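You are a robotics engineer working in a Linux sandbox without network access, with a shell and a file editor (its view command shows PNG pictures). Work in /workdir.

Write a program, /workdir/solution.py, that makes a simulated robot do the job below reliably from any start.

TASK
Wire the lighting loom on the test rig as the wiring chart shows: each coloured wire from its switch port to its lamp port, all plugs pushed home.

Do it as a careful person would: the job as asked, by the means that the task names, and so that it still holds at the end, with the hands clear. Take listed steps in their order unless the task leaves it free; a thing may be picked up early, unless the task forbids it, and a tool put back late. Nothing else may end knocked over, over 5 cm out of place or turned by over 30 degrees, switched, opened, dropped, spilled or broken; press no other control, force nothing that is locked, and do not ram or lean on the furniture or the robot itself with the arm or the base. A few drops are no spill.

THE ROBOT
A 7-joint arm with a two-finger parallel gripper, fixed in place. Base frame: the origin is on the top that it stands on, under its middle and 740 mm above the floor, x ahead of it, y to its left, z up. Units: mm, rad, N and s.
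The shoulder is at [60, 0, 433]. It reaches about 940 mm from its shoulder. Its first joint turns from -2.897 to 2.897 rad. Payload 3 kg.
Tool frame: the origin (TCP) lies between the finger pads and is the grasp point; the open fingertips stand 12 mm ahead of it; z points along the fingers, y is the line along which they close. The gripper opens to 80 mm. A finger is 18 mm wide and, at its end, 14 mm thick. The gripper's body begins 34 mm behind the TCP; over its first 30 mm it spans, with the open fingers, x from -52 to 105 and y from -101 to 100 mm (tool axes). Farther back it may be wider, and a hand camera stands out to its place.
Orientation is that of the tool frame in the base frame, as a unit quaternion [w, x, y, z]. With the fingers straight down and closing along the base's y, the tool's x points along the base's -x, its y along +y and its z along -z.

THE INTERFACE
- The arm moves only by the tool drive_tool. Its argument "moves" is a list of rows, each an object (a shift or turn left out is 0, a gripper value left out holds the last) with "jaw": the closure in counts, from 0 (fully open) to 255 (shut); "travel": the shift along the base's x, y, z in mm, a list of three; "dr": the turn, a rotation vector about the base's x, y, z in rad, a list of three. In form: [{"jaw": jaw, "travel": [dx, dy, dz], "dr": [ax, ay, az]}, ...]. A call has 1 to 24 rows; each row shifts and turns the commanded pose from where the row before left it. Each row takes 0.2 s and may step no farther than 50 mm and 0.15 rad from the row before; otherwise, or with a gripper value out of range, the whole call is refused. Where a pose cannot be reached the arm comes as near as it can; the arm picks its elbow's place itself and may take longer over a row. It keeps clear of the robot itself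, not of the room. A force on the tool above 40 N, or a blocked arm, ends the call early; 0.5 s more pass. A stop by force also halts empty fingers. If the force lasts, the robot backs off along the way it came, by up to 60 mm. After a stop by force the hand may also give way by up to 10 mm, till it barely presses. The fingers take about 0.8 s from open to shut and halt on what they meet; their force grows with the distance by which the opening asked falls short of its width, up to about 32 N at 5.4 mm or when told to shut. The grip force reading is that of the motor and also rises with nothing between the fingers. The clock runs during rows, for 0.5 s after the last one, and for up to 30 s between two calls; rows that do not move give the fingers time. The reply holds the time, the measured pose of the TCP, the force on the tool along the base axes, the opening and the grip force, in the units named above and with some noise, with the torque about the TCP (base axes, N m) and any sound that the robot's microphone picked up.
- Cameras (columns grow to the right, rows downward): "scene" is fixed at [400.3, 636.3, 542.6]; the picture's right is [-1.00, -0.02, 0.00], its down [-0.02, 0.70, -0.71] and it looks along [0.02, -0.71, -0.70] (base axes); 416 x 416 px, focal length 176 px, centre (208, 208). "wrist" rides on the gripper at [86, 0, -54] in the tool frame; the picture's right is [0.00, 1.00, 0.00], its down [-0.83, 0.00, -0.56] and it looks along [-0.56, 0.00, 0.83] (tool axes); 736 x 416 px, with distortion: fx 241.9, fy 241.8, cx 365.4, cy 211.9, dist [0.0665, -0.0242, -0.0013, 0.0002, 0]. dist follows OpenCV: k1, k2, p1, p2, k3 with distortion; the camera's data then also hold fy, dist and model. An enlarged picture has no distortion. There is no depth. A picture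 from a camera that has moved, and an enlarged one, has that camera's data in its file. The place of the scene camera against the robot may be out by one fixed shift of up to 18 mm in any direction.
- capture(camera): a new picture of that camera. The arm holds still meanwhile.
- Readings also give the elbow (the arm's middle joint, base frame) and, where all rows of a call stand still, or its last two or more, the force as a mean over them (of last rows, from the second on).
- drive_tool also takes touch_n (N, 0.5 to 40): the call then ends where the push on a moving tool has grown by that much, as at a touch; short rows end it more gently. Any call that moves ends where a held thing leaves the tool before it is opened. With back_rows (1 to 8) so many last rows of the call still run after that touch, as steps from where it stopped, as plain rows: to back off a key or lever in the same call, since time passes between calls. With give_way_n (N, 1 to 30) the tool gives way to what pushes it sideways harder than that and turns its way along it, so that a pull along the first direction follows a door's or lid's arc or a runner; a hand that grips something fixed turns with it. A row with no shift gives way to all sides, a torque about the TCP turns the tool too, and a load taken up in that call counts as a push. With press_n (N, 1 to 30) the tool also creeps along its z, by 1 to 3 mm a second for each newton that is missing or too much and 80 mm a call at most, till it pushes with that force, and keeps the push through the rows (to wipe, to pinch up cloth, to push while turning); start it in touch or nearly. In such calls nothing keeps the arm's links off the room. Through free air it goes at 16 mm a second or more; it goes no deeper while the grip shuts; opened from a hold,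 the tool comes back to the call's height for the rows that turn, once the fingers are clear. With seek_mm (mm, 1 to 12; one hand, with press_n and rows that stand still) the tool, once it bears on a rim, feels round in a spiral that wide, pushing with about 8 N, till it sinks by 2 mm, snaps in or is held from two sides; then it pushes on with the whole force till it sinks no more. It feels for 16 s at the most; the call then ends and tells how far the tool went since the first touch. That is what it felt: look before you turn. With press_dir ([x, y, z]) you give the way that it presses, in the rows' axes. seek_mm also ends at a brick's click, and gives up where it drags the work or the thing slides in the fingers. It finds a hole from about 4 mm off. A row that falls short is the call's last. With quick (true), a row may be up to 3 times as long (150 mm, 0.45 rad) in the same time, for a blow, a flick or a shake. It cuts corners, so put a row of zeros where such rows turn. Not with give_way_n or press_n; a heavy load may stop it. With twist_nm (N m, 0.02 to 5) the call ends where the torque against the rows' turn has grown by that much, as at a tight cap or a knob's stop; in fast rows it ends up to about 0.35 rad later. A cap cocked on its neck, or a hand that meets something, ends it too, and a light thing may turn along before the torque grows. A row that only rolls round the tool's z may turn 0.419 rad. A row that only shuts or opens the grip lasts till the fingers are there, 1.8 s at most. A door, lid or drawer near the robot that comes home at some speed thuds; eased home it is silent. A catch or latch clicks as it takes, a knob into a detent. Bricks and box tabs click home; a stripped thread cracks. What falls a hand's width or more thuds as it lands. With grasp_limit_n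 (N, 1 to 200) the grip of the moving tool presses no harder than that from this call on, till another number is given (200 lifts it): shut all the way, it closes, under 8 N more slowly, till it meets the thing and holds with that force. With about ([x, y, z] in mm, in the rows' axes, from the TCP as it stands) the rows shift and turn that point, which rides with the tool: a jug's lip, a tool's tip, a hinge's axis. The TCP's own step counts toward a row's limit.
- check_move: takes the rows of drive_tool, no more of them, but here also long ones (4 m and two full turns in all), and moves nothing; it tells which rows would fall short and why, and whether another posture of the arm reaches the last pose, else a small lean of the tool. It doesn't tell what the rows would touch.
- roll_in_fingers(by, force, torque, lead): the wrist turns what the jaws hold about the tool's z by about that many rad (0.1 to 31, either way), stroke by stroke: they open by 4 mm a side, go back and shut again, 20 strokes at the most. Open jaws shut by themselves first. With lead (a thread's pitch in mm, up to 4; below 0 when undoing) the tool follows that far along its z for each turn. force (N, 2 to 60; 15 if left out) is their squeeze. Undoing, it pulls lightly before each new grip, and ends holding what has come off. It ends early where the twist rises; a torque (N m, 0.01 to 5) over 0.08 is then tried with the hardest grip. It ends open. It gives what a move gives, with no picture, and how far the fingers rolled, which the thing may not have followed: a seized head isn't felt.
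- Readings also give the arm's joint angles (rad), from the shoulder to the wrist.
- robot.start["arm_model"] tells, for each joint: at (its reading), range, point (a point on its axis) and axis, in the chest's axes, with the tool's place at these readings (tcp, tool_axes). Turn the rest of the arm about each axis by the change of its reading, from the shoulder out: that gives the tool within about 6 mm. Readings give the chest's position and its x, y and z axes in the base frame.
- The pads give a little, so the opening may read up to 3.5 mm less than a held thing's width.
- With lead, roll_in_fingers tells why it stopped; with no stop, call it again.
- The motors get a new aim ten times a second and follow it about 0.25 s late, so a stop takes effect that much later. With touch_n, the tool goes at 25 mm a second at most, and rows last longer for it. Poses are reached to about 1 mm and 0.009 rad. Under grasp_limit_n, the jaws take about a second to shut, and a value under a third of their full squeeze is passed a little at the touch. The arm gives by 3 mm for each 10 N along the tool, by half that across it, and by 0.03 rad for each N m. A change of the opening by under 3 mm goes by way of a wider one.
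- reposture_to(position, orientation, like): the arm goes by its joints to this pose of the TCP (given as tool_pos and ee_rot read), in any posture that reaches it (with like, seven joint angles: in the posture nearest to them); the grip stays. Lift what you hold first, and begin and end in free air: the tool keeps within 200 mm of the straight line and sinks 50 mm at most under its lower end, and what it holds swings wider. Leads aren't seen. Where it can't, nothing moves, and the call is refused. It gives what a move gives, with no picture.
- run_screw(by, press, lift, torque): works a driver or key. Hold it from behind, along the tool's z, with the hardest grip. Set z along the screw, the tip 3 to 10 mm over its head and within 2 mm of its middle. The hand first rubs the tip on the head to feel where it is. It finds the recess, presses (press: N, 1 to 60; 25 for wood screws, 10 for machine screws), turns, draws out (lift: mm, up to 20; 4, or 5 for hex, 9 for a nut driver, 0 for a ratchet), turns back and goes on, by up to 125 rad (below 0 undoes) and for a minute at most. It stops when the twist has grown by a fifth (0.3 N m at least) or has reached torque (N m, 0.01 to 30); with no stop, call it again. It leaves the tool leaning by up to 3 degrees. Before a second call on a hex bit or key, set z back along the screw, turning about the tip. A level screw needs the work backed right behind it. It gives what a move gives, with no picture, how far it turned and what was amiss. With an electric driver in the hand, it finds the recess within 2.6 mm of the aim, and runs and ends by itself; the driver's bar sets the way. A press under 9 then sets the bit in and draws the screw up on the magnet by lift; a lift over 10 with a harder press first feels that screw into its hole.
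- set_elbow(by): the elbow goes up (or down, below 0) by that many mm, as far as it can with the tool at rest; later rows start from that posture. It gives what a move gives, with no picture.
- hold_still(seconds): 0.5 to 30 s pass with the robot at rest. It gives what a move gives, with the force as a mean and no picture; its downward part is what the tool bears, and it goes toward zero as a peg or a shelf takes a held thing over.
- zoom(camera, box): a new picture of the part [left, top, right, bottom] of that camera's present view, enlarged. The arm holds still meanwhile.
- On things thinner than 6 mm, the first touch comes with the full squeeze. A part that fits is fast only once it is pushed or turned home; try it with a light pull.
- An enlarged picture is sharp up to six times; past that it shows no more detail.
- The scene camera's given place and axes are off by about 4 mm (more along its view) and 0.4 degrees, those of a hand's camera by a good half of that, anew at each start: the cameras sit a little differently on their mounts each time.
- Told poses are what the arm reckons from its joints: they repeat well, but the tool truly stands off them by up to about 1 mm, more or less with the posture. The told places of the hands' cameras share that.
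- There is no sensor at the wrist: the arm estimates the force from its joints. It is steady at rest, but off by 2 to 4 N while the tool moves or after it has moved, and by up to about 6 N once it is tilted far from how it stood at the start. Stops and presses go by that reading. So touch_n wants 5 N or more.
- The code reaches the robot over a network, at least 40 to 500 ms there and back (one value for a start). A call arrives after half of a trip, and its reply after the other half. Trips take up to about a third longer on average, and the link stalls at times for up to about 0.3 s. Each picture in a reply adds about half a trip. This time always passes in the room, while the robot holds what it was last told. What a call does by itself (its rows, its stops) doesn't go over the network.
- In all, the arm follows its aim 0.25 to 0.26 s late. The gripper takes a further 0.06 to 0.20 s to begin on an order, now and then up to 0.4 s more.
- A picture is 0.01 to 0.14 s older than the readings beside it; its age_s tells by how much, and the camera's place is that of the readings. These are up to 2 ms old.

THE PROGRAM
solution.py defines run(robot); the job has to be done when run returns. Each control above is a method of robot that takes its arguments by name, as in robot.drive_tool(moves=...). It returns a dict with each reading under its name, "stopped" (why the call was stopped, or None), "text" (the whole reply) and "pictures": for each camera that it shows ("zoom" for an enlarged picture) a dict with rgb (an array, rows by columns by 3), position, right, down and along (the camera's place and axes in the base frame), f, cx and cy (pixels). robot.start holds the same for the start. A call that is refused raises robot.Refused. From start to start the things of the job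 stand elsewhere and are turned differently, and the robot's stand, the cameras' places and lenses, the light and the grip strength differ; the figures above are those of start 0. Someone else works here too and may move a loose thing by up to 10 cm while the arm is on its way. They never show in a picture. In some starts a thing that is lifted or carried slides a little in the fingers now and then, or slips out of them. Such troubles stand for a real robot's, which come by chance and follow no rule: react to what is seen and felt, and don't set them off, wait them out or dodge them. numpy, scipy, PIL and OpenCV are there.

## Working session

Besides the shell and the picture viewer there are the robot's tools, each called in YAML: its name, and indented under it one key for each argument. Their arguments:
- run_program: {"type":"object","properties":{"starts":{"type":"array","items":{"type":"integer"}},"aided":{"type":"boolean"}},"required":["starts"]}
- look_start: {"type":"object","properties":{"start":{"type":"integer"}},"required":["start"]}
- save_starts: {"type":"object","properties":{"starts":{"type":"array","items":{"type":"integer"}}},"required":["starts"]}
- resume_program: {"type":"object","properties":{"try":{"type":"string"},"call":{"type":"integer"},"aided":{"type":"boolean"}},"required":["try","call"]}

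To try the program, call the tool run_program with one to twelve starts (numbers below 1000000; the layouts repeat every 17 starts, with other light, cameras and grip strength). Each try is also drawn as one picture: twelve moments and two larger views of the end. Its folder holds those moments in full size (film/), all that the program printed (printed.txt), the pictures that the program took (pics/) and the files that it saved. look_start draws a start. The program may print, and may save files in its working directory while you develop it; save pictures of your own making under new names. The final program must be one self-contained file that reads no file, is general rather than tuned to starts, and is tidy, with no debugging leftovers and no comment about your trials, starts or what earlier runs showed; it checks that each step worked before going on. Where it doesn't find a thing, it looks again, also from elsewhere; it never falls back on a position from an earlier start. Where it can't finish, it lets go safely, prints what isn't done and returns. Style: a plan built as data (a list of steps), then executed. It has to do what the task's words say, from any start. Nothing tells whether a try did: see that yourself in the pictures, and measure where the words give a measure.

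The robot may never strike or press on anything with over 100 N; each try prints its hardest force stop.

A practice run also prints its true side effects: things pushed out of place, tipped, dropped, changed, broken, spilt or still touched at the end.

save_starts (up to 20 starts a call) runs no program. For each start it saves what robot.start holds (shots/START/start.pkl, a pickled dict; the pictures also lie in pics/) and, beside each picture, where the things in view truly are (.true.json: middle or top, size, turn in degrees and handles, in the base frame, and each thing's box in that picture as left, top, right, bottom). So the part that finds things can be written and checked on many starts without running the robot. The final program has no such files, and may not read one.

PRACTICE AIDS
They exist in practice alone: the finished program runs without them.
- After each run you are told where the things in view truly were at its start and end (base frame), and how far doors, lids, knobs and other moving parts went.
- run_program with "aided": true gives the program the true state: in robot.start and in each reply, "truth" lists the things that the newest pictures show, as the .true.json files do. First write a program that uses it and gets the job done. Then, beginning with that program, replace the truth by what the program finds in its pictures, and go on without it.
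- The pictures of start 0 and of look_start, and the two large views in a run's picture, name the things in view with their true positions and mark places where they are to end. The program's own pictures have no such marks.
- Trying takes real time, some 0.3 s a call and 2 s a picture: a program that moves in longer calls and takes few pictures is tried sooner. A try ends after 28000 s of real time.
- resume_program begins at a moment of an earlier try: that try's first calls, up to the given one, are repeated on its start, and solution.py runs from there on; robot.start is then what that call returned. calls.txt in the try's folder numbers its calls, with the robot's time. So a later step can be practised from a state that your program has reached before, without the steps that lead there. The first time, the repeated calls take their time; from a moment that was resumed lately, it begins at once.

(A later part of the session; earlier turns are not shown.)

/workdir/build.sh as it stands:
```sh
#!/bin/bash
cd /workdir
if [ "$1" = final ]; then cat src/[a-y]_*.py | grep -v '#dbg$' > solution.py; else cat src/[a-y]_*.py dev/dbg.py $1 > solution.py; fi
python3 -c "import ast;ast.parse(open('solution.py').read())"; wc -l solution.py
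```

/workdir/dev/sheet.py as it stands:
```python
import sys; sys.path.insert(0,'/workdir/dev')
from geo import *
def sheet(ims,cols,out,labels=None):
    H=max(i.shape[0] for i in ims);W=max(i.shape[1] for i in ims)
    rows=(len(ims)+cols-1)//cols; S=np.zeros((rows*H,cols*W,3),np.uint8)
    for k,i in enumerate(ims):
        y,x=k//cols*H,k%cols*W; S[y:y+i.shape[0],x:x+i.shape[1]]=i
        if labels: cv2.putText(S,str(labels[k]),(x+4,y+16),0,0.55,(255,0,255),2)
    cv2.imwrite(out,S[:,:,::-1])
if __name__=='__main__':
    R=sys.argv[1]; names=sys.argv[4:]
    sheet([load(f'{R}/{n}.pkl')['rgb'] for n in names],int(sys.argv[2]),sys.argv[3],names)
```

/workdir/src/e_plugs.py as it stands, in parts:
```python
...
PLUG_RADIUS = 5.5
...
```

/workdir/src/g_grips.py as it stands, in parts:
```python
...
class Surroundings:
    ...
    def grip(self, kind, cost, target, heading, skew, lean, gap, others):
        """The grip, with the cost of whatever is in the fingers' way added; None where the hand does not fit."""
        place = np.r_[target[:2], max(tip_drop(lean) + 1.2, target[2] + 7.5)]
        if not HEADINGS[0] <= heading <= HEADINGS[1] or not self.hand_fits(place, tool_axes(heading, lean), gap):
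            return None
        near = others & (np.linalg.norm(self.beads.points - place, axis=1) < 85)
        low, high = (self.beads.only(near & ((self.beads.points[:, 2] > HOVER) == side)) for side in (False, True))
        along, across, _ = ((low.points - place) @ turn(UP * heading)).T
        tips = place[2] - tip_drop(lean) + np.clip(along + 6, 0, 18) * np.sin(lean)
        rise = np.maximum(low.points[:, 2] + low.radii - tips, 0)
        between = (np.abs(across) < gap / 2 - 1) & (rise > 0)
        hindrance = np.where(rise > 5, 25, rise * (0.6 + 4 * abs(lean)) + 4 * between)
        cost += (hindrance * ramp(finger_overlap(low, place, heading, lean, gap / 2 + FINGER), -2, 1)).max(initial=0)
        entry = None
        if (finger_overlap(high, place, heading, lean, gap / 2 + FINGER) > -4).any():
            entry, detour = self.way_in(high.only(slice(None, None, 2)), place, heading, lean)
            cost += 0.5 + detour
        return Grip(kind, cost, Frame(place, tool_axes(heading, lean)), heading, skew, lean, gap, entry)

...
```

```bash
cd /workdir && cat src/j_work.py src/k_plan.py dev/dbg.py dev/lib.py
```

```text
# ---------------------------------------------------------------- the steps

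TRAVEL_Z = 80.0             # with the TCP this high the fingertips pass over the plugged wires
BENCH = (-BENCH_DEPTH, -520), (0, 520)
HELD_VIEW = lattice([-22, 30], [-42, 42], [10])


class Fitter:
    """Does the steps, and keeps what is known of the chart, the loose plugs and the filled ports."""

    def __init__(self, robot):
        self.arm = Arm(robot)
        self.chart = {}
        self.loose = {colour: [] for colour in COLOURS}
        self.filled = set()
        self.tried = Counter()
        self.held = None

    def open_ports(self, colour):
        return [port for port in self.chart[colour] if port not in self.filled]

    def rise(self):
        if self.arm.aim.origin[2] < TRAVEL_Z - 3:
            self.arm.move(at_height(self.arm.aim, TRAVEL_Z), step=15)

    def look_from(self, pose):
        self.rise()
        self.arm.move(pose, gap=80, rest=2)
        return self.arm.look()

    # Getting ready

    def overviews(self):
        """Pictures that may show the rig: those at hand, then new ones from high up round the robot."""
        arm = self.arm
        yield View(arm.robot.start["pictures"]["scene"])
        yield arm.view(arm.robot.start, "wrist")
        x, y, _ = arm.tool.origin
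        for bearing in (*np.arange(np.arctan2(y, x), -1.9, -0.5), *np.arange(-1.5, 1.9, 0.5)):
            yield self.look_from(hand_pose(*450 * ahead(bearing)[:2], 430, bearing - 0.8))
            yield View(arm.robot.capture(camera="scene")["pictures"]["scene"])

    def find_rig(self):
        arm = self.arm
        arm.rig = Frame.level(0, 0, 0)
        arm.move(at_height(arm.aim, 430))
        for view in self.overviews():
            likeness, guess = spot_rig(view)
            if likeness > 0.65:
                arm.rig = guess
                arm.move(hand_pose(-200, -70, 430))
                likeness, correction = spot_rig(self.look_from(hand_pose(-200, -70, 300, lean=0.15)))
                log("rig", likeness)  #dbg
                if likeness > 0.7:
                    arm.rig = arm.rig.carry(correction)
                    return
                arm.rig = Frame.level(0, 0, 0)
                arm.move(at_height(arm.aim, 430))
        raise Trouble("the rig was not found")

    def measure_rig(self):
        """Finds the rig's exact place and the camera's on the hand, from the ports seen at many angles."""
        arm = self.arm
        first = [hand_pose(-130, 0, 130, lean=0.35)]
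        second = [hand_pose(-70, 0, 110, lean=0.55), hand_pose(-110, -230, 130, lean=0.25),
                  hand_pose(-100, -60, 120, 0.6, 0.35), hand_pose(-45, 0, 120, lean=-0.05),
                  hand_pose(-100, 60, 120, -0.6, 0.35), hand_pose(-110, 220, 120, lean=0.35)]
        for poses, reach, tolerance in ((first, 16, 1.5), (second, 8, 0.5)):
            views = [self.look_from(pose) for pose in poses]
            sightings = [(view, pixels) for view in views if len(pixels := find_ports(view, reach)) > 3]
            if len(sightings) <= len(poses) / 2:
                raise Trouble("too few ports were seen")
            correction, mount, error = fit_ports(sightings, free_mount=len(poses) > 1)
            log("calib", correction.origin, mount.origin, error, [len(s[1]) for s in sightings])  #dbg
            if error > tolerance:
                raise Trouble("the ports do not lie as expected")
            arm.rig, arm.mount = arm.rig.carry(correction), arm.mount.carry(mount)

    def locate_rig(self):
        self.find_rig()
        self.measure_rig()

    def read_chart(self):
        for y, z, lean in ((-80, 350, 0.45), (-100, 330, 0.6), (-60, 330, 0.6), (-95, 360, 0.4)):
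            self.arm.move(hand_pose(-210, y, z, lean=lean), gap=80, rest=2)
            self.chart = parse_chart(self.arm.look_closely(on_chart([110, -260], [90, 335]))) or {}
            if self.chart:
                return
        raise Trouble("the chart could not be read")

    def survey(self, *colours):
        """Looks over the bench for the loose plugs, and again from elsewhere if some are missing."""
        routes = [((-120, -240), (-170, -110), (-120, 20), (-170, 150), (-120, 280)),
                  ((-40, 360), (-230, 240), (-40, 110), (-230, -20), (-40, -150), (-60, -290))]
        missing = list(colours or COLOURS)
        for route in routes:
            views = [self.look_from(hand_pose(x, y, 190, lean=-0.25)) for x, y in route]
            for colour in list(missing):
                found = find_plugs(views, colour, *BENCH, len(self.open_ports(colour)))
                log("survey", *map(show, found))  #dbg
                if found or route is routes[0]:
                    self.loose[colour] = found
                if len(found) == len(self.open_ports(colour)):
                    missing.remove(colour)
            if not missing:
                return

    # Fetching a plug

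    def plug_for(self, colour, port):
        """Of a wire's loose plugs, the one on the port's side."""
        if not self.loose[colour]:
            self.survey(colour)
        if not self.loose[colour]:
            raise Trouble(f"no loose {colour} plug was found")
        side = 2 * PORTS[port] - sum(PORTS[end] for end in self.chart[colour])
        return max(self.loose[colour], key=lambda plug: side * plug.nose[1])

    def inspect(self, colour, port):
        """Looks at the plug for the port from three sides, and at all that lies round it."""
        for _ in range(4):
            middle = self.plug_for(colour, port).at(-15)
            x, y = min(middle[0] + 45, -32), max(middle[1], -235)
            views = [self.look_from(hand_pose(x + dx, y + dy, 105, lean=-0.15))
                     for dx, dy in ((0, 60), (-65, 0), (0, -60))]
            self.loose[colour] = find_plugs(views, colour, middle - 130, middle + 130, len(self.open_ports(colour)))
            log("inspect", *map(show, self.loose[colour]))  #dbg
            if self.loose[colour] and np.linalg.norm(self.plug_for(colour, port).at(-15) - middle) < 40:
                plug = self.plug_for(colour, port)
                return Surroundings(plug.settled(), find_beads(views, plug.at(-25)), self.filled)
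        raise Trouble(f"the {colour} plug could not be seen from close by")

    def choose_grip(self, around, port):
        """The cheapest grip in reach; kinds that were tried for this port already count as dearer."""
        refused = set()
        for grip in sorted(around.grips(), key=lambda grip: grip.cost + 2 * self.tried[port, grip.kind]):
            alike = (grip.kind, round(grip.heading, 1), *np.round(grip.pose.origin[:2] / 20))
            if alike not in refused and self.arm.reaches(at_height(grip.pose, TRAVEL_Z), grip.pose):
                self.tried[port, grip.kind] += 1
                log("grip", grip.kind, "cost %.1f" % grip.cost, around.plug.frame.to_local(grip.pose.origin), "skew %.2f lean %.2f" % (grip.skew, grip.lean), grip.gap, grip.entry, "refused", len(refused))  #dbg
                return grip
            refused.add(alike)
        raise Trouble(f"the {around.plug.colour} plug is out of reach")

    def take(self, plug, grip):
        """Grips and lifts a little; tells whether the plug is held well enough to be pushed home."""
        arm = self.arm
        over = at_height(grip.pose, max(plug.at(-15)[2] + 7 + tip_drop(grip.lean), grip.pose.origin[2] + 6))
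        entry = over if grip.entry is None else shifted(over, grip.entry)
        arm.go(at_height(entry, TRAVEL_Z), gap=grip.gap if grip.entry is None else 1, rest=2)
        (seen,), overlap = fit_plugs([arm.look()], [plug])
        if overlap < 0.6 or abs(plug.frame.to_local(seen.at(-15))[1]) > 1.5: log("  recheck", overlap, plug.frame.to_local(seen.nose))  #dbg
        if overlap < 0.3 or abs(plug.frame.to_local(seen.at(-15))[1]) > 5:
            raise Trouble(f"the {plug.colour} plug has moved")
        arm.go(entry, step=10)
        if grip.entry is not None:
            arm.go(over, step=6)
            arm.set_gap(grip.gap)
        arm.move(grip.pose, step=2.5, touch_n=10)
        arm.set_gap(0.4 if grip.kind == "wire" else 0)
        log("  shut", arm.opening, arm.tool.origin - grip.pose.origin, arm.force)  #dbg
        if arm.opening < 1:
            raise Trouble(f"the fingers missed the {plug.colour} plug")
        along = plug.frame.to_local(arm.tool.origin)[0]
        squared = plug._replace(nose=plug.at(along), heading=plug.heading + grip.skew)
        self.held = arm.tool.relate(squared._replace(nose=squared.at(-along)).frame)
        if grip.kind != "wire":
            self.held.origin[1] = 0
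        deep = arm.tool.origin[2] < grip.pose.origin[2] + 3
        arm.go(shifted(over, 3 * UP), shifted(entry, 3 * UP), step=8)
        return grip.kind == "leaning" and deep and 9.3 < arm.opening < 11.2

    def lay_down(self, pose):
        arm = self.arm
        arm.move(at_height(pose, max(arm.aim.origin[2], pose.origin[2] + 16)), shifted(pose, 16 * UP), step=10)
        arm.move(pose, step=2.5, touch_n=7)
        arm.set_gap(arm.opening + 8)
        self.held = None
        self.rise()

    def fetch(self, colour, port):
        """Gets the plug into the fingers, first moving it to a free place if it lies in a crowd."""
        for _ in range(4):
            around = self.inspect(colour, port)
            grip = self.choose_grip(around, port)
            ready = self.take(around.plug, grip)
            self.loose[colour] = [plug for plug in self.loose[colour]
                                  if np.linalg.norm((plug.nose - around.plug.nose)[:2]) > 1]
            if ready:
                return
            pose = around.free_place(grip, self.held)
            self.loose[colour].append(Plug(colour, pose.carry(self.held).origin, 0.0, 0.0))
            log("  RELOCATE", show(self.loose[colour][-1]))  #dbg
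            self.lay_down(pose)
        raise Trouble(f"no good grip was had on the {colour} plug")

    # Plugging it in

    def home_pose(self, port, held):
        """The hand's pose with the plug home, rolled away from the robot's stand where that is in the way."""
        for roll in (0, -0.15, -0.3, -0.45):
            home = Frame(port_place(port), turn([roll, 0, 0])).carry(held.inverse())
            front = shifted(home, [-42, 0, 0])
            if self.arm.reaches(at_height(front, TRAVEL_Z), shifted(front, [0, -4, -3]), shifted(home, [6, -4, 0])):
                if roll: log("  roll", roll)  #dbg
                return home
        raise Trouble(f"{port} is out of reach")

    def push(self, home):
        """Pushes the plug in, feeling for the hole if the pin meets its rim; tells whether it snapped home."""
        arm = self.arm
        arm.heard = ""
        arm.move(shifted(home, [5.5, 0, 0]), step=2, touch_n=22)
        if "snap" not in arm.heard and arm.tool.origin[0] < home.origin[0] - 7:
            arm.move(shifted(arm.tool, [-2, 0, 0]), step=3)
            arm.feel_for_hole()
        log("  pushed", arm.heard, arm.tool.origin - home.origin, arm.force, arm.opening)  #dbg
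        if "snap" not in arm.heard and (arm.tool.origin[0] < home.origin[0] - 7 or arm.opening < 8):
            raise Trouble("the pin did not enter the port")
        arm.move(shifted(arm.tool, [0.5, 0, 0]))
        arm.set_gap(19)
        self.held = None
        arm.move(at_height(shifted(arm.aim, [-8, 0, 0]), TRAVEL_Z), step=12)
        return arm.heard.endswith("snap")

    def press_home(self, port, short=0.0):
        """Grips a plug that stands in its port anew, and pushes it."""
        arm = self.arm
        self.rise()
        home = self.home_pose(port, hand_pose(-22, 0, 8, lean=0.35).inverse())
        start = shifted(home, [-short, 0, 0])
        arm.go(at_height(shifted(start, [-8, 0, 0]), TRAVEL_Z), gap=20, rest=2)
        arm.go(start, step=5, touch_n=12)
        arm.set_gap(0)
        if arm.opening < 8:
            raise Trouble(f"there is no plug in {port}")
        self.push(home)

    def connect(self, colour, port):
        arm = self.arm
        log("=====", colour, port, arm.reply["t"], np.array(arm.reply["joint angles"]))  #dbg
        self.fetch(colour, port)
        self.rise()
        home = self.home_pose(port, self.held)
        front = shifted(home, [-42, 0, -2])
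        arm.go(at_height(front, TRAVEL_Z), step=18)
        arm.go(front, step=10, rest=2)
        if not 9 < arm.opening < 11.5:
            raise Trouble(f"the {colour} plug has slipped")
        seen = find_port(arm.look_closely(arm.tool.to_world(HELD_VIEW)), port_place(port), 3)
        if seen is not None:
            home = shifted(home, seen - port_place(port))
        log("  port", None if seen is None else seen - port_place(port))  #dbg
        arm.go(shifted(home, [-PIN - 7, 0, 0]), step=8, rest=1)
        if not self.push(home):
            self.press_home(port, 2.0)
        self.filled.add(port)

    # Finishing

    def check_ports(self):
        """Looks at all the ports, forgets those that are empty and presses on plugs that stand out."""
        stations = np.arange(-290, 320, 100)
        views = [self.look_from(hand_pose(-35, y, 130, lean=-0.25)) for y in stations]
        doubtful = []
        for colour, ports in self.chart.items():
            for port in self.filled.intersection(ports):
                nearest = [views[k] for k in np.argsort(np.abs(stations - PORTS[port]))[:2]]
                (plug,), overlap = fit_plugs(nearest, [Plug(colour, port_place(port), 0.0, 0.0)])
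                log("check", port, overlap, plug.at(-28) - port_place(port) + [28, 0, 0])  #dbg
                if overlap < 0.5 or plug.at(-28)[0] < -30.5:
                    doubtful.append((port, np.clip(-28 - plug.at(-28)[0], 0, PIN)))
        for port, short in doubtful:
            try:
                self.press_home(port, short)
            except Trouble:
                self.filled.remove(port)
                self.let_go()

    def let_go(self):
        """Lays down whatever is held, and lifts the hand clear."""
        arm = self.arm
        if self.held is not None and arm.opening > 1:
            x, y, _ = arm.tool.origin
            arm.move(shifted(arm.aim, [min(-75 - x, 0), 0, 0]), step=8)
            self.lay_down(hand_pose(min(x, -75), max(y, -300), 18, lean=0.25))
        self.held = None
        if arm.opening < 12:
            arm.set_gap(arm.opening + 8)
        self.rise()

    def park(self):
        self.let_go()
        self.arm.go(hand_pose(-180, -40, 260), gap=80)


# ---------------------------------------------------------------- the plan

Step = namedtuple("Step", "title action arguments tries")

PREPARATION = [
    Step("locate the rig", Fitter.locate_rig, (), 3),
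    Step("read the chart", Fitter.read_chart, (), 2),
    Step("find the plugs", Fitter.survey, (), 1),
]
CHECK = Step("check the ports", Fitter.check_ports, (), 1)
PARK = Step("take the hand clear", Fitter.park, (), 2)
ROUNDS = 3


def hindrance(fitter, first, second):
    """How much the first wire, once moved and plugged in, is in the way of the second one's plugs."""
    ports = np.array([PORTS[port] for port in fitter.chart[first]])
    swept = [*ports, *(plug.at(along)[1] for plug in fitter.loose[first] for along in (0, -220))]
    total = 0.0
    for x, y, _ in (plug.at(-15) for plug in fitter.loose[second]):
        beneath = 1 - ramp(np.abs(ports - y).min(), 25, 45)
        total += beneath * (0.7 + 2.5 * ramp(x, -80, -50))
        total += 2.5 * ramp(-x, 100, 150) * (min(swept) - 40 < y < max(swept) + 40)
    return total


def wiring_plan(fitter):
    """A step for each open port: the wires in the order of least hindrance, each one's nearer port first."""
    colours = [colour for colour in fitter.chart if fitter.open_ports(colour)]
    costs = {pair: hindrance(fitter, *pair) for pair in itertools.permutations(colours, 2)}
    order = min(itertools.permutations(colours), key=lambda order: sum(map(costs.get, itertools.combinations(order, 2))))
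    plan = []
    for colour in order:
        ports = sorted(fitter.open_ports(colour),
                       key=lambda port: sum(abs(PORTS[port] - plug.nose[1]) for plug in fitter.loose[colour]))
        plan += [Step(f"plug the {colour} wire into {port}", Fitter.connect, (colour, port), 4) for port in ports]
    return plan + [CHECK]


def execute(fitter, step):
    """Tries a step as often as it allows; tells whether it worked."""
    for _ in range(step.tries):
        try:
            step.action(fitter, *step.arguments)
            return True
        except (Trouble, fitter.arm.robot.Refused) as trouble:
            log("TROUBLE", step.title, trouble)  #dbg
            print(f"Could not {step.title}: {trouble}.")
            fitter.let_go()
        if fitter.arm.reply["t"] > 1100: return False  #dbg
    return False


def run(robot):
    fitter = Fitter(robot)
    if not all(execute(fitter, step) for step in PREPARATION):
        print("Not done: no wire is plugged in.")
        return
    for _ in range(ROUNDS):
        for step in wiring_plan(fitter):
            if fitter.arm.reply["t"] > 1100: break  #dbg
            execute(fitter, step)
        if len(fitter.filled) == len(PORTS):
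            break
    execute(fitter, PARK)
    undone = [f"{colour} to {port}" for colour in fitter.chart for port in fitter.open_ports(colour)]
    print(f"Not done: {', '.join(undone)}." if undone else "All seven wires are plugged in as the chart shows.")


import pickle as _pk
np.set_printoptions(precision=1, suppress=True, linewidth=200)
_N = [0]
def log(*a):
    with open('log.txt', 'a') as f: print(f'[{_N[0]}]', *[round(float(x), 2) if isinstance(x, (float, np.floating)) else x for x in a], file=f)
def show(p): return '%s(%.0f,%.0f,%.1f h%.0f p%.2f)' % (p.colour[:3], p.nose[0], p.nose[1], p.at(-15)[2], np.degrees(p.heading), p.pitch)
def keep(v, name):
    _N[0] += 1
    d = {k: (x.origin, x.axes) if isinstance(x, Frame) else x for k, x in vars(v).items()}
    d['rgb'] = cv2.imencode('.png', v.rgb.astype(np.uint8), [cv2.IMWRITE_PNG_COMPRESSION, 1])[1]
    _pk.dump(d, open('v%03d.pk' % _N[0], 'wb'))
def brief(s):
    import re
    s = re.sub(r'stopped in row (\d+): the force on the tool changed.*', r'TOUCH\1', str(s))
    return re.sub(r'stopped in row (\d+): the force on the tool passed its limit at (\d+).*', r'FORCE\1 \2N', s)
import glob,pickle,sys,json,os,time
def log(*a): print(*a)
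def keep(*a): pass
for _f in sorted(glob.glob('/workdir/src/[a-y]_*.py')):
    exec(compile(open(_f).read(),_f,'exec'))
sys.path.insert(0,'/workdir/dev')
from sheet import sheet
np.set_printoptions(precision=2,suppress=True,linewidth=200)
PAL=dict(red=(255,0,0),orange=(255,140,0),yellow=(255,255,0),green=(0,200,0),blue=(0,60,255),black=(0,0,0),white=(255,255,255))
def paint(v):
    m=colour_maps(v); im=np.full(v.rgb.shape,128.)
    for c in m: im+=m[c][...,None]*(np.array(PAL[c])-128.)
    return im.clip(0,255).astype(np.uint8)
def rundir(r): return r if '/' in r else glob.glob('/workdir/runs/%03d_start%s'%(int(r.split(':')[0]),r.split(':')[1]))[0]
def loadv(run,n):
    run=rundir(run); d=pickle.load(open(f'{run}/v{n:03d}.pk','rb')); v=View.__new__(View)
    for k,x in d.items(): setattr(v,k,Frame(*x) if k in('camera','tool','base') else x)
    v.rgb=cv2.imdecode(d['rgb'],1).astype(np.float32); v.maps=None; return v
def topview(v,mid,reach=85,s=4,z=5):
    sp=np.arange(-reach,reach,1/s); return sample(v.rgb,v.project(lattice(mid[0]+sp,mid[1]+sp,[z])[:,:,0])).astype(np.uint8).copy()
def drawbeads(B,mid,reach=85,s=4):
    im=np.full((2*reach*s,2*reach*s,3),128,np.uint8); done=[]
    for k in np.argsort(B.points[:,2]):
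        p=B.points[k]; cv2.circle(im,(int((p[1]-mid[1]+reach)*s),int((p[0]-mid[0]+reach)*s)),int(B.radii[k]*s),PAL[B.colours[k]],-1)
    for p in B.points:
        if all(np.linalg.norm(p-q)>14 for q in done):
            done.append(p); cv2.putText(im,'%d'%round(p[2]),(int((p[1]-mid[1]+reach)*s)+6,int((p[0]-mid[0]+reach)*s)),0,.45,(255,0,255),1)
    return im
def show(p): return '%s(%.0f,%.0f,%.1f h%.0f p%.2f)' % (p.colour[:3], p.nose[0], p.nose[1], p.at(-15)[2], np.degrees(p.heading), p.pitch)
```

```bash
cd /workdir && python3 - <<'E'
p='src/g_grips.py'
s=open(p).read()
s=s.replace("""        rise = np.maximum(low.points[:, 2] + low.radii - tips, 0)
""","""        pliant = (low.radii < 3) & (np.abs(across) > PLUG_RADIUS)
        rise = np.maximum(np.minimum(low.points[:, 2] + low.radii, np.where(pliant, 5.5, np.inf)) - tips, 0)
""")
open(p,'w').write(s)
E
./build.sh
```

```text
1256 solution.py
```

run_program:
  starts: [0,5,7,3]
  aided: true

```text
start 0: the program ran to its end; ended at 927 s after 1054 calls; force stops 0; side effects: none; picture: runs/012_start0/film.png
truly, at the start (base frame, mm): blue wire middle [653.0, 375.0, 2.0]; blue bullet plug middle [781.0, 334.0, 6.0], turned -117.0 degrees; blue bullet plug middle [762.0, 296.0, 6.0], turned -117.0 degrees; black wire middle [591.0, 307.0, 2.0]; black bullet plug middle [701.0, 230.0, 6.0], turned -134.0 degrees; black bullet plug middle [672.0, 200.0, 6.0], turned -134.0 degrees; white wire middle [517.0, 280.0, 2.0]; white bullet plug middle [599.0, 173.0, 6.0], turned -152.0 degrees; white bullet plug middle [562.0, 153.0, 6.0], turned -152.0 degrees; yellow wire middle [445.0, 197.0, 2.0]; yellow bullet plug middle [551.0, 114.0, 6.0], turned -137.0 degrees; yellow bullet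 plug middle [520.0, 86.0, 6.0], turned -137.0 degrees; green wire middle [344.0, 152.0, 2.0]; green bullet plug middle [465.0, 91.0, 6.0], turned -125.0 degrees; green bullet plug middle [440.0, 57.0, 6.0], turned -125.0 degrees; red wire middle [319.0, 69.0, 3.0]
truly, at the end (base frame, mm): blue wire middle [653.0, 375.0, 2.0]; blue bullet plug middle [781.0, 334.0, 6.0], turned -117.0 degrees; blue bullet plug middle [762.0, 296.0, 6.0], turned -117.0 degrees; black wire middle [621.0, 286.0, 17.0]; black bullet plug middle [737.0, 218.0, 40.0], turned -135.0 degrees; black bullet plug middle [680.0, 162.0, 40.0], turned -135.0 degrees; white wire middle [597.0, 243.0, 21.0]; white bullet plug middle [765.0, 246.0, 40.0], turned -135.0 degrees; white bullet plug middle [595.0, 77.0, 40.0], turned -135.0 degrees; yellow wire middle [457.0, 103.0, 18.0]; yellow bullet plug middle [623.0, 105.0, 40.0], turned -135.0 degrees; yellow bullet plug middle [457.0, -61.0, 40.0], turned -136.0 degrees; green wire middle [399.0, 33.0, 20.0]; green bullet plug middle [567.0, 48.0, 40.0], turned -135.0 degrees; green bullet plug middle [379.0, -139.0, 40.0], turned -135.0 degrees; red wire middle [394.0, 53.0, 15.0]
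Could not plug the blue wire into HEADLAMP: HIGH: the blue plug is out of reach.
Could not plug the blue wire into HEADLAMP: HIGH: the blue plug is out of reach.
Could not plug the blue wire into HEADLAMP: HIGH: the blue plug is out of reach.
Could not plug the blue wire into HEADLAMP: HIGH: the blue plug is out of reach.
Could not plug the blue wire into SWITCH 2: the blue plug is out of reach.
Could not plug the blue wire into SWITCH 2: the blue plug is out of reach.
Could not plug the blue wire into SWITCH 2: the blue plug is out of reach.
Could not plug the blue wire into SWITCH 2: the blue plug is out of reach.
Could not plug the yellow wire into TAIL LAMP: TAIL: the hand did not get where it was sent.
Could not plug the yellow wire into TAIL LAMP: TAIL: the hand did not get where it was sent.
Could not plug the orange wire into SWITCH 7: the hand did not get where it was sent.
Could not plug the orange wire into SWITCH 7: the fingers missed the orange plug.
Could not plug the blue wire into HEADLAMP: HIGH: the blue plug is out of reach.
Could not plug the blue wire into HEADLAMP: HIGH: the blue plug is out of reach.
Could not plug the blue wire into HEADLAMP: HIGH: the blue plug is out of reach.
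Could not plug the blue wire into HEADLAMP: HIGH: the blue plug is out of reach.
Could not plug the blue wire into SWITCH 2: the blue plug is out of reach.
Could not plug the blue wire into SWITCH 2: the blue plug is out of reach.
Could not plug the blue wire into SWITCH 2: the blue plug is out of reach.
Could not plug the blue wire into SWITCH 2: the blue plug is out of reach.
Could not plug the blue wire into HEADLAMP: HIGH: the blue plug is out of reach.
Could not plug the blue wire into HEADLAMP: HIGH: the blue plug is out of reach.
Could not plug the blue wire into HEADLAMP: HIGH: the blue plug is out of reach.
Could not plug the blue wire into HEADLAMP: HIGH: the blue plug is out of reach.
Could not plug the blue wire into SWITCH 2: the blue plug is out of reach.
Could not plug the blue wire into SWITCH 2: the blue plug is out of reach.
Could not plug the blue wire into SWITCH 2: the blue plug is out of reach.
Could not plug the blue wire into SWITCH 2: the blue plug is out of reach.
Not done: blue to SWITCH 2, blue to HEADLAMP: HIGH.

start 5: the program ran to its end; ended at 1148 s after 1835 calls; force stops 0; side effects: pressed on wally- with the arm or base; picture: runs/012_start5/film.png
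truly, at the start (base frame, mm): blue wire middle [814.0, 27.0, 2.0]; black wire middle [749.0, 86.0, 3.0]; black bullet plug middle [746.0, -55.0, 6.0], turned 173.0 degrees; black bullet plug middle [720.0, -36.0, 6.0], turned 180.0 degrees; white wire middle [682.0, 8.0, 2.0]; white bullet plug middle [674.0, -123.0, 6.0], turned 173.0 degrees; white bullet plug middle [631.0, -119.0, 6.0], turned 166.0 degrees; yellow wire middle [547.0, 66.0, 2.0]; yellow bullet plug middle [580.0, -67.0, 6.0], turned -167.0 degrees; yellow bullet plug middle [538.0, -65.0, 6.0], turned -177.0 degrees; green wire middle [454.0, 0.0, 3.0]; green bullet plug middle [481.0, -129.0, 6.0], turned -170.0 degrees; green bullet plug middle [439.0, -136.0, 6.0], turned -170.0 degrees; red wire middle [476.0, 112.0, 2.0]; red bullet plug middle [490.0, -13.0, 6.0], turned 177.0 degrees; red bullet plug middle [461.0, -27.0, 6.0], turned -179.0 degrees
truly, at the end (base frame, mm): blue wire middle [732.0, -21.0, 10.0]; blue bullet plug middle [836.0, -122.0, 6.0], turned -171.0 degrees; blue bullet plug middle [655.0, -166.0, 40.0], turned -180.0 degrees; black wire middle [725.0, -44.0, 11.0]; black bullet plug middle [775.0, -166.0, 40.0], turned 180.0 degrees; black bullet plug middle [695.0, -166.0, 40.0], turned -180.0 degrees; white wire middle [725.0, -33.0, 11.0]; white bullet plug middle [815.0, -166.0, 40.0], turned -179.0 degrees; white bullet plug middle [587.0, -129.0, 6.0], turned 142.0 degrees; yellow wire middle [559.0, -33.0, 11.0]; yellow bullet plug middle [615.0, -166.0, 40.0], turned -180.0 degrees; yellow bullet plug middle [518.0, -153.0, 6.0], turned -163.0 degrees; green wire middle [456.0, -1.0, 3.0]; green bullet plug middle [478.0, -130.0, 6.0], turned -173.0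 degrees; green bullet plug middle [439.0, -136.0, 6.0], turned -170.0 degrees; red wire middle [506.0, 91.0, 2.0]
ot get where it was sent.
Could not plug the green wire into INDICATOR: LEFT: the hand did not get where it was sent.
Could not plug the green wire into INDICATOR: LEFT: the hand did not get where it was sent.
Could not plug the green wire into INDICATOR: LEFT: the hand did not get where it was sent.
Could not plug the green wire into INDICATOR: LEFT: the hand did not get where it was sent.
Could not plug the orange wire into INDICATOR: RIGHT: the orange plug is out of reach.
Could not plug the orange wire into INDICATOR: RIGHT: the orange plug is out of reach.
Could not plug the orange wire into INDICATOR: RIGHT: the orange plug is out of reach.
Could not plug the orange wire into INDICATOR: RIGHT: the orange plug is out of reach.
Could not plug the black wire into HEADLAMP: EARTH: the black plug could not be seen from close by.
Could not plug the black wire into HEADLAMP: EARTH: the black plug could not be seen from close by.
Could not plug the black wire into HEADLAMP: EARTH: the black plug could not be seen from close by.
Could not plug the black wire into HEADLAMP: EARTH: the black plug could not be seen from close by.
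Could not plug the blue wire into HEADLAMP: HIGH: the blue plug is out of reach.
Could not plug the blue wire into HEADLAMP: HIGH: the blue plug is out of reach.
Could not plug the blue wire into HEADLAMP: HIGH: the blue plug is out of reach.
Could not plug the blue wire into HEADLAMP: HIGH: the blue plug is out of reach.
Could not plug the white wire into SWITCH 4: the white plug is out of reach.
Could not plug the white wire into SWITCH 4: the white plug is out of reach.
Could not plug the white wire into SWITCH 4: the white plug is out of reach.
Could not plug the white wire into SWITCH 4: the white plug is out of reach.
Could not plug the white wire into HEADLAMP: LOW: the white plug is out of reach.
Could not plug the white wire into HEADLAMP: LOW: the white plug is out of reach.
Could not plug the white wire into HEADLAMP: LOW: the white plug is out of reach.
Could not plug the white wire into HEADLAMP: LOW: the white plug is out of reach.
Could not plug the red wire into SWITCH 6: the hand did not get where it was sent.
Could not take the hand clear: the hand did not get where it was sent.
Not done: black to HEADLAMP: EARTH, blue to HEADLAMP: HIGH, yellow to TAIL LAMP: TAIL, white to SWITCH 4, white to HEADLAMP: LOW, green to SWITCH 5, green to INDICATOR: LEFT, red to SWITCH 6, red to TAIL LAMP: STOP, orange to INDICATOR: RIGHT.

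start 7: the program ran to its end; ended at 1105 s after 1231 calls; force stops 0; side effects: none; picture: runs/012_start7/film.png
truly, at the start (base frame, mm): blue wire middle [546.0, 438.0, 2.0]; blue bullet plug middle [653.0, 356.0, 6.0], turned -136.0 degrees; blue bullet plug middle [623.0, 327.0, 6.0], turned -136.0 degrees; black wire middle [468.0, 362.0, 2.0]; black bullet plug middle [564.0, 273.0, 6.0], turned -153.0 degrees; black bullet plug middle [530.0, 239.0, 6.0], turned -141.0 degrees; white wire middle [605.0, 304.0, 3.0]; white bullet plug middle [645.0, 179.0, 6.0], turned -168.0 degrees; white bullet plug middle [603.0, 171.0, 6.0], turned -168.0 degrees; yellow wire middle [512.0, 252.0, 2.0]; yellow bullet plug middle [572.0, 130.0, 6.0], turned -163.0 degrees; yellow bullet plug middle [531.0, 121.0, 6.0], turned -160.0 degrees; green wire middle [411.0, 193.0, 3.0]; green bullet plug middle [497.0, 86.0, 6.0], turned -147.0 degrees; green bullet plug middle [482.0, 87.0, 6.0], turned -145.0 degrees; red wire middle [391.0, 135.0, 3.0]
truly, at the end (base frame, mm): blue wire middle [600.0, 285.0, 8.0]; blue bullet plug middle [756.0, 316.0, 6.0], turned -102.0 degrees; blue bullet plug middle [652.0, 133.0, 40.0], turned -135.0 degrees; black wire middle [608.0, 272.0, 16.0]; black bullet plug middle [736.0, 218.0, 40.0], turned -135.0 degrees; black bullet plug middle [680.0, 162.0, 40.0], turned -135.0 degrees; white wire middle [563.0, 234.0, 11.0]; white bullet plug middle [649.0, 177.0, 6.0], turned -163.0 degrees; white bullet plug middle [595.0, 77.0, 40.0], turned -135.0 degrees; yellow wire middle [457.0, 103.0, 18.0]; yellow bullet plug middle [623.0, 105.0, 40.0], turned -135.0 degrees; yellow bullet plug middle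 [457.0, -61.0, 40.0], turned -135.0 degrees; green wire middle [393.0, 32.0, 21.0]; green bullet plug middle [567.0, 48.0, 40.0], turned -135.0 degrees; green bullet plug middle [379.0, -139.0, 40.0], turned -135.0 degrees; red wire middle [385.0, 38.0, 17.0]
Could not plug the green wire into SWITCH 5: the fingers missed the green plug.
Could not plug the green wire into SWITCH 5: the fingers missed the green plug.
Could not plug the green wire into SWITCH 5: the fingers missed the green plug.
Could not plug the green wire into SWITCH 5: the fingers missed the green plug.
Could not plug the blue wire into HEADLAMP: HIGH: HEADLAMP: HIGH is out of reach.
Could not plug the blue wire into HEADLAMP: HIGH: HEADLAMP: HIGH is out of reach.
Could not plug the blue wire into HEADLAMP: HIGH: HEADLAMP: HIGH is out of reach.
Could not plug the blue wire into HEADLAMP: HIGH: HEADLAMP: HIGH is out of reach.
Could not plug the white wire into SWITCH 4: the fingers missed the white plug.
Could not plug the white wire into HEADLAMP: LOW: the white plug is out of reach.
Could not plug the white wire into HEADLAMP: LOW: the white plug is out of reach.
Could not plug the white wire into HEADLAMP: LOW: the white plug is out of reach.
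Could not plug the white wire into HEADLAMP: LOW: the white plug is out of reach.
Could not plug the blue wire into HEADLAMP: HIGH: HEADLAMP: HIGH is out of reach.
Could not plug the blue wire into HEADLAMP: HIGH: HEADLAMP: HIGH is out of reach.
Could not plug the blue wire into HEADLAMP: HIGH: HEADLAMP: HIGH is out of reach.
Could not plug the blue wire into HEADLAMP: HIGH: HEADLAMP: HIGH is out of reach.
Could not plug the white wire into HEADLAMP: LOW: the white plug is out of reach.
Could not plug the white wire into HEADLAMP: LOW: the white plug is out of reach.
Could not plug the white wire into HEADLAMP: LOW: the white plug is out of reach.
Could not plug the white wire into HEADLAMP: LOW: the white plug is out of reach.
Could not plug the white wire into HEADLAMP: LOW: the white plug is out of reach.
Could not plug the white wire into HEADLAMP: LOW: the white plug is out of reach.
Could not plug the white wire into HEADLAMP: LOW: the white plug is out of reach.
Could not plug the white wire into HEADLAMP: LOW: the white plug is out of reach.
Could not plug the blue wire into HEADLAMP: HIGH: HEADLAMP: HIGH is out of reach.
Could not take the hand clear: the hand did not get where it was sent.
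Not done: blue to HEADLAMP: HIGH, white to HEADLAMP: LOW.

start 3: the program ran to its end; ended at 1107 s after 737 calls; force stops 1, the hardest at 53 N; side effects: none; picture: runs/012_start3/film.png
truly, at the start (base frame, mm): blue wire middle [757.0, -128.0, 2.0]; blue bullet plug middle [832.0, -240.0, 6.0], turned -155.0 degrees; blue bullet plug middle [794.0, -258.0, 6.0], turned -155.0 degrees; black wire middle [671.0, -154.0, 3.0]; black bullet plug middle [724.0, -276.0, 6.0], turned -165.0 degrees; black bullet plug middle [685.0, -289.0, 6.0], turned -172.0 degrees; white wire middle [629.0, -133.0, 3.0]; white bullet plug middle [639.0, -266.0, 6.0], turned -176.0 degrees; white bullet plug middle [598.0, -264.0, 6.0], turned 178.0 degrees; yellow wire middle [487.0, -132.0, 2.0]; yellow bullet plug middle [508.0, -249.0, 6.0], turned -155.0 degrees; yellow bullet plug middle [470.0, -267.0, 6.0], turned -155.0 degrees; green wire middle [441.0, -109.0, 5.0]; green bullet plug middle [422.0, -219.0, 7.0], turned 8.0 degrees; green bullet plug middle [383.0, -241.0, 6.0], turned -29.0 degrees; red wire middle [472.0, -25.0, 2.0]
truly, at the end (base frame, mm): blue wire middle [706.0, -192.0, 18.0]; blue bullet plug middle [805.0, -312.0, 40.0], turned 180.0 degrees; blue bullet plug middle [605.0, -316.0, 40.0], turned 180.0 degrees; black wire middle [698.0, -194.0, 7.0]; black bullet plug middle [725.0, -316.0, 40.0], turned -180.0 degrees; black bullet plug middle [702.0, -315.0, 6.0], turned 161.0 degrees; white wire middle [642.0, -202.0, 17.0]; white bullet plug middle [765.0, -316.0, 40.0], turned -180.0 degrees; white bullet plug middle [525.0, -316.0, 40.0], turned 180.0 degrees; yellow wire middle [508.0, -169.0, 12.0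]; yellow bullet plug middle [565.0, -316.0, 40.0], turned -180.0 degrees; yellow bullet plug middle [329.0, -196.0, 6.0], turned -75.0 degrees; green wire middle [355.0, -226.0, 23.0]; green bullet plug middle [485.0, -316.0, 40.0], turned 0.0 degrees; green bullet plug middle [220.0, -316.0, 40.0], turned -1.0 degrees; red wire middle [365.0, -191.0, 15.0]
Could not plug the white wire into SWITCH 4: the hand did not get where it was sent.
Could not plug the white wire into SWITCH 4: the hand did not get where it was sent.
Could not plug the white wire into SWITCH 4: the hand did not get where it was sent.
Could not plug the black wire into SWITCH 1: the fingers missed the black plug.
Could not plug the black wire into SWITCH 1: the black plug is out of reach.
Could not plug the black wire into SWITCH 1: the black plug has moved.
Could not plug the black wire into SWITCH 1: the black plug has moved.
Could not plug the blue wire into HEADLAMP: HIGH: HEADLAMP: HIGH is out of reach.
Could not plug the yellow wire into TAIL LAMP: TAIL: no good grip was had on the yellow plug.
Could not plug the yellow wire into TAIL LAMP: TAIL: the fingers missed the yellow plug.
Could not plug the yellow wire into TAIL LAMP: TAIL: the fingers missed the yellow plug.
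Could not plug the yellow wire into TAIL LAMP: TAIL: the fingers missed the yellow plug.
Not done: black to SWITCH 1, yellow to TAIL LAMP: TAIL, orange to SWITCH 7.
```

```bash
cd /workdir && cut -c1-210 runs/012_start0/log.txt | head -150
```

```text
[1] rig 0.96
[2] calib [-1.9  4.6  0. ] [ 0.  0. -0.] 0.11 [11]
[8] calib [-0.7  0.1  0. ] [ 1.1  0.2 -0.9] 0.04 [11, 8, 5, 7, 5, 9]
[9] chart 1.0 [93. 95. 88. 94. 93. 86. 92.] [18. 64. 30. 59. 19. 18. 22.]
[14] survey red(-56,-213,5.3 h1 p0.02) red(-57,-169,5.5 h5 p0.03)
[14] survey ora(-77,-344,5.2 h-31 p-0.00) ora(-60,-305,5.3 h-23 p-0.00)
[14] survey yel(-59,-47,5.6 h-2 p0.03) yel(-58,-5,5.6 h-2 p0.04)
[14] survey gre(-96,-122,5.4 h10 p0.03) gre(-103,-80,5.4 h10 p0.03)
[14] survey blu(-51,316,5.7 h20 p-0.00) blu(-38,276,5.6 h19 p0.01)
[14] survey bla(-32,184,4.5 h2 p0.01) bla(-32,142,4.5 h2 p0.02)
[14] survey whi(-77,28,7.0 h-16 p0.04) whi(-66,69,7.2 h-16 p0.05)
[14] ===== black HEADLAMP: EARTH 41.5 [ 2.9 -1.5 -1.7  1.2 -1.2  1.4  1.7]
[17] inspect bla(-32,141,4.8 h1 p-0.00) bla(-33,183,5.0 h1 p0.02)
[17] grip leaning cost 0.0 [-21.   -0.    9.8] skew 0.00 lean 0.30 20.0 None refused 0
[18]   shut 10.3 [ 0.3 -0.3  0.1] [-1.1 -0.6  0.8]
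[19]   port [ 0.  -0.1 -0.1]
[19]    ! None snap [-20.1 199.5  49.5] [-9.8 -4.6  2. ]
[19]   pushed snap [ 0.6 -0.3 -0.3] [-9.8 -4.6  2. ] 10.3
[19] ===== black SWITCH 1 79.9 [ 2.8 -1.4 -2.1  1.5 -1.7  1.2  1.9]
[22] inspect bla(-30,141,5.2 h4 p0.01)
[22] grip leaning cost 0.0 [-21.   -0.    9.8] skew 0.00 lean 0.30 20.0 None refused 0
[23]   shut 10.3 [-0.3 -0.5 -0.1] [-0.6 -1.   0.6]
[24]   port [ 0.  -0.2  0.1]
[24]    ! None snap [-20.4 118.9  49.6] [-10.7  -5.1   0.6]
[24]   pushed snap [ 0.9 -0.8 -0.2] [-10.7  -5.1   0.6] 10.3
[24] ===== blue HEADLAMP: HIGH 110.2 [ 2.5 -1.4 -2.   1.8 -1.8  1.2  2. ]
[27] inspect blu(-37,276,3.9 h18 p-0.14) blu(-51,317,5.5 h22 p-0.21)
[27] TROUBLE plug the blue wire into HEADLAMP: HIGH the blue plug is out of reach
[27] ===== blue HEADLAMP: HIGH 115.6 [ 2.9 -1.7 -1.7  1.  -1.5  1.4  1.5]
[30] inspect blu(-37,276,4.2 h18 p-0.21) blu(-51,317,5.1 h22 p-0.23)
[30] TROUBLE plug the blue wire into HEADLAMP: HIGH the blue plug is out of reach
[30] ===== blue HEADLAMP: HIGH 128.3 [ 2.9 -1.7 -1.7  1.  -1.5  1.4  1.5]
[33] inspect blu(-50,318,2.1 h21 p-0.19) blu(-38,276,8.1 h18 p-0.24)
[33] TROUBLE plug the blue wire into HEADLAMP: HIGH the blue plug is out of reach
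[33] ===== blue HEADLAMP: HIGH 141.7 [ 2.9 -1.7 -1.7  1.  -1.5  1.4  1.5]
[36] inspect blu(-36,276,2.7 h18 p-0.19) blu(-50,318,2.6 h22 p-0.20)
[36] TROUBLE plug the blue wire into HEADLAMP: HIGH the blue plug is out of reach
[36] ===== blue SWITCH 2 153.7 [ 2.9 -1.7 -1.7  1.  -1.5  1.4  1.5]
[39] inspect blu(-37,276,5.3 h19 p-0.06) blu(-51,317,4.7 h20 p-0.09)
[39] TROUBLE plug the blue wire into SWITCH 2 the blue plug is out of reach
[39] ===== blue SWITCH 2 164.6 [ 2.7 -1.6 -1.8  1.3 -1.4  1.3  1.6]
[42] inspect blu(-37,276,4.9 h19 p-0.07) blu(-51,317,4.3 h20 p-0.08)
[42] TROUBLE plug the blue wire into SWITCH 2 the blue plug is out of reach
[42] ===== blue SWITCH 2 174.7 [ 2.7 -1.6 -1.9  1.3 -1.3  1.3  1.6]
[45] inspect blu(-37,276,4.8 h19 p-0.05) blu(-50,317,4.3 h20 p-0.08)
[45] TROUBLE plug the blue wire into SWITCH 2 the blue plug is out of reach
[45] ===== blue SWITCH 2 184.3 [ 2.7 -1.6 -1.9  1.3 -1.3  1.3  1.6]
[48] inspect blu(-37,276,4.6 h19 p-0.06) blu(-50,317,3.8 h20 p-0.09)
[48] TROUBLE plug the blue wire into SWITCH 2 the blue plug is out of reach
[48] ===== green SWITCH 5 193.8 [ 2.7 -1.6 -1.8  1.3 -1.4  1.3  1.6]
[51] inspect gre(-103,-80,5.5 h10 p0.02) gre(-96,-122,5.3 h10 p0.01)
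[51] grip leaning cost 0.0 [-21.   -0.    9.8] skew 0.00 lean 0.30 20.0 None refused 0
[52]   shut 10.3 [ 0.1 -0.1 -0. ] [-1.9  0.4  0.2]
[53]   port [ 0.  -0.2 -0. ]
[53]    ! None snap [-20.7 -40.7  49.8] [-12.9  -6.2   3.1]
[53]   pushed snap [ 0.3 -0.6  0. ] [-12.9  -6.2   3.1] 10.3
[53] ===== green INDICATOR: LEFT 230.7 [ 2.  -1.5 -1.9  2.3 -2.   1.4  2. ]
[56] inspect gre(-86,-130,5.9 h-2 p0.02)
[56] grip leaning cost 0.0 [-21.    0.    9.8] skew 0.00 lean 0.30 20.0 None refused 0
[57]   shut 10.1 [ 0.2 -0.4  0.4] [-2.2 -1.5  0.5]
[58]   port [ 0.  -0.2 -0.2]
[58]    ! None snap [ -20.8 -305.8   49.9] [-18.  -10.6   1. ]
[58]   pushed snap [-0.1 -0.6 -0.1] [-18.  -10.6   1. ] 10.1
[58] ===== red TAIL LAMP: STOP 262.9 [ 1.1 -1.2 -2.1  2.8 -2.3  1.1  1.7]
[61] inspect red(-57,-169,5.1 h5 p0.02) red(-56,-213,5.2 h1 p0.02)
[61] grip leaning cost 0.0 [-21.    0.    9.8] skew 0.00 lean 0.30 20.0 None refused 0
[62]   shut 10.3 [-0.   0.  -0.7] [-1.6 -1.   1.3]
[63]   port [ 0.  -0.2 -0.4]
[63]    ! None snap [ -20.7 -235.8   48.9] [-14.3  -6.9   0.8]
[63]   pushed snap [ 0.3 -0.5  0.2] [-14.3  -6.9   0.8] 10.3
[63] ===== red SWITCH 6 294.4 [ 1.4 -1.3 -2.1  2.7 -2.2  1.1  1.8]
[66] inspect red(-55,-169,5.9 h-2 p0.02)
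[66] grip leaning cost 0.0 [-21.    0.    9.8] skew 0.00 lean 0.30 20.0 None refused 0
[67]   shut 10.3 [ 0.2  1.  -0.1] [-0.6 -2.3  0.8]
[68]   port [ 0.  -0.  -0.1]
[68]    ! None snap [-21.2 -80.8  49.5] [-15.7  -7.1   1.3]
[68]   pushed snap [-0.3 -0.7 -0.1] [-15.7  -7.1   1.3] 10.3
[68] ===== yellow SWITCH 3 325.3 [ 1.8 -1.5 -2.   2.4 -2.1  1.4  1.9]
[71] inspect yel(-58,-5,5.6 h-2 p0.02) yel(-59,-47,5.4 h-2 p0.02)
[71] grip leaning cost 0.0 [-21.   -0.    9.8] skew 0.00 lean 0.30 20.0 None refused 0
[72]   shut 10.3 [ 0.9 -0.1 -0. ] [-1.1 -1.3  2.7]
[73]   port [ 0.  -0.3 -0.1]
[73]    ! None snap [-19.6  38.9  49.8] [-11.9  -7.4   2.3]
[73]   pushed snap [ 0.5 -0.6  0.1] [-11.9  -7.4   2.3] 10.3
[73] ===== yellow TAIL LAMP: TAIL 357.9 [ 2.2 -1.5 -1.9  2.1 -1.9  1.3  2. ]
[76] inspect yel(-59,-48,5.5 h-3 p0.02)
[76] grip leaning cost 1.8 [-21.    0.    9.8] skew 0.00 lean 0.30 20.0 [-8. 20.  0.] refused 0
[77] TROUBLE plug the yellow wire into TAIL LAMP: TAIL the hand did not get where it was sent
[77] ===== yellow TAIL LAMP: TAIL 372.6 [ 2.  -1.7 -1.8  2.4 -2.1  1.6  2.1]
[80] inspect yel(-59,-48,5.7 h-3 p0.02)
[80] grip leaning cost 1.8 [-21.   -0.    9.8] skew 0.00 lean 0.30 20.0 [-8. 20.  0.] refused 0
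[81] TROUBLE plug the yellow wire into TAIL LAMP: TAIL the hand did not get where it was sent
[81] ===== yellow TAIL LAMP: TAIL 389.4 [ 2.  -1.7 -1.8  2.4 -2.1  1.6  2.1]
[84] inspect yel(-59,-48,5.9 h-3 p0.02)
[84] grip upright cost 4.7 [-21.   -0.    7.7] skew 0.00 lean 0.00 20.0 [-12.  16.   0.] refused 0
[85]   shut 10.3 [0.1 0.2 0.8] [-2.3 -1.1  1.3]
[85]   RELOCATE yel(-59,-8,7.4 h0 p0.00)
[88] inspect yel(-57,-8,5.7 h4 p0.03)
[88] grip leaning cost 0.0 [-21.    0.    9.8] skew 0.00 lean 0.30 20.0 None refused 0
[89]   shut 10.1 [-0.1 -0.2  0.4] [-3.4 -1.7  0.9]
[90]   port [ 0.  -0.3  0. ]
[90]    ! None snap [ -20.8 -196.    50.1] [-14.2  -6.    0.3]
[90]   pushed snap [ 0.2 -0.6 -0.1] [-14.2  -6.    0.3] 10.1
[90] ===== white SWITCH 4 447.5 [ 1.5 -1.3 -2.   2.6 -2.2  1.2  1.9]
[93] inspect whi(-66,68,6.4 h-16 p0.02) whi(-78,28,6.5 h-16 p0.04)
[93] grip leaning cost 2.8 [-21.   -0.    9.8] skew 0.30 lean 0.30 27.2 [-4. 12.  0.] refused 3
[94]   shut 10.1 [ 0.2 -0.8 -0. ] [-2.3 -1.   1.3]
[95]   port [ 0.  -0.2 -0.4]
[95]    ! None snap [-21.7  -0.9  49.7] [-13.6  -6.7   3.2]
[95]   pushed snap [-0.9 -0.6  0.3] [-13.6  -6.7   3.2] 10.1
[95] ===== white HEADLAMP: LOW 484.4 [ 2.1 -1.4 -2.   2.2 -2.   1.3  2. ]
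[98] inspect whi(-62,72,6.6 h-9 p0.02)
[98] grip leaning cost 0.8 [-21.    0.    9.8] skew 0.15 lean 0.30 23.6 None refused 1
[99]   shut 10.3 [ 0.3  0.2 -0. ] [-0.8 -1.1  1.5]
[100]   port [ 0.  -0.2 -0.4]
[100]    ! None snap [-21.3 238.9  49.5] [-13.4  -6.   -0.5]
[100]   pushed snap [-0.5 -0.8  0.1] [-13.4  -6.   -0.5] 10.3
[100] ===== orange INDICATOR: RIGHT 517.0 [ 2.8 -1.6 -1.9  1.3 -1.8  1.3  1.8]
[103] inspect ora(-77,-344,5.2 h-30 p-0.01) ora(-58,-307,5.4 h-25 p-0.01)
[103] grip upright cost 3.0 [-21.    0.    7.7] skew 0.00 lean 0.00 20.0 None refused 7
[104]   shut 10.5 [-0.3  0.   0.1] [-1.3 -1.3  1.5]
[104]   RELOCATE ora(-131,-300,7.5 h0 p0.00)
[107] inspect ora(-117,-310,5.3 h-5 p0.02) ora(-60,-307,5.2 h-27 p-0.02)
[110] inspect ora(-59,-306,5.7 h-25 p-0.02) ora(-117,-310,5.3 h-6 p0.01)
[110] grip leaning cost 2.2 [-21.   -0.    9.8] skew 0.45 lean 0.30 30.8 None refused 9
[111]   shut 10.1 [-0.2 -0.5  0.1] [-1.7 -1.3  1. ]
[112]   port [ 0.  -0.1 -0.1]
[112]    ! None snap [ -21.  -346.1   50.3] [-17.5  -6.2   0.7]
[112]   pushed snap [ 0.4 -0.9  0.5] [-17.5  -6.2   0.7] 10.1
[112] ===== orange SWITCH 7 586.4 [ 1.1 -1.  -2.2  2.8 -2.3  0.9  1.7]
[115] inspect ora(-56,-305,5.8 h-24 p0.01)
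[115] grip leaning cost 2.5 [-21.    0.    9.8] skew 0.15 lean 0.30 23.6 [ -8. -20.   0.] refused 0
[116] TROUBLE plug the orange wire into SWITCH 7 the hand did not get where it was sent
[116] ===== orange SWITCH 7 602.5 [ 1.1 -1.2 -2.2  2.9 -2.4  1.2  2. ]
[119] inspect ora(-56,-305,5.7 h-25 p0.00)
[119] grip leaning cost 2.5 [-21.    0.    9.8] skew 0.15 lean 0.30 23.6 [ -8. -20.   0.] refused 0
[120]   shut 0.0 [-0.4  0.8  8.9] [-4.7 -1.6  9. ]
[120] TROUBLE plug the orange wire into SWITCH 7 the fingers missed the orange plug
[120] ===== orange SWITCH 7 625.7 [ 1.1 -1.3 -2.1  2.9 -2.3  1.3  2. ]
[123] inspect ora(-52,-302,5.0 h-21 p0.00)
[123] grip wire cost 7.7 [-62.2  -1.3   7.7] skew 0.00 lean 0.00 12 None refused 0
[124]   shut 1.9 [ 0.  -0.4 -0.7] [-2.  -1.8  0.9]
[124]   RELOCATE ora(-99,-300,7.9 h0 p0.00)
[127] inspect ora(-72,-295,6.0 h-9 p0.01)
[127] grip upright cost 3.5 [-21.    0.    7.7] skew 0.00 lean 0.00 20.0 [0. 0. 0.] refused 0
[128]   shut 10.5 [-0.4  0.1 -0.8] [-0.3  0.4  0.3]
[128]   RELOCATE ora(-104,-300,8.1 h0 p0.00)
[131] inspect ora(-101,-293,6.3 h3 p0.02)
[131] grip leaning cost 0.8 [-21.    0.    9.8] skew 0.15 lean 0.30 23.6 None refused 1
[132]   shut 10.1 [ 0.5  0.3 -0. ] [-2.1 -1.6  0.7]
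```

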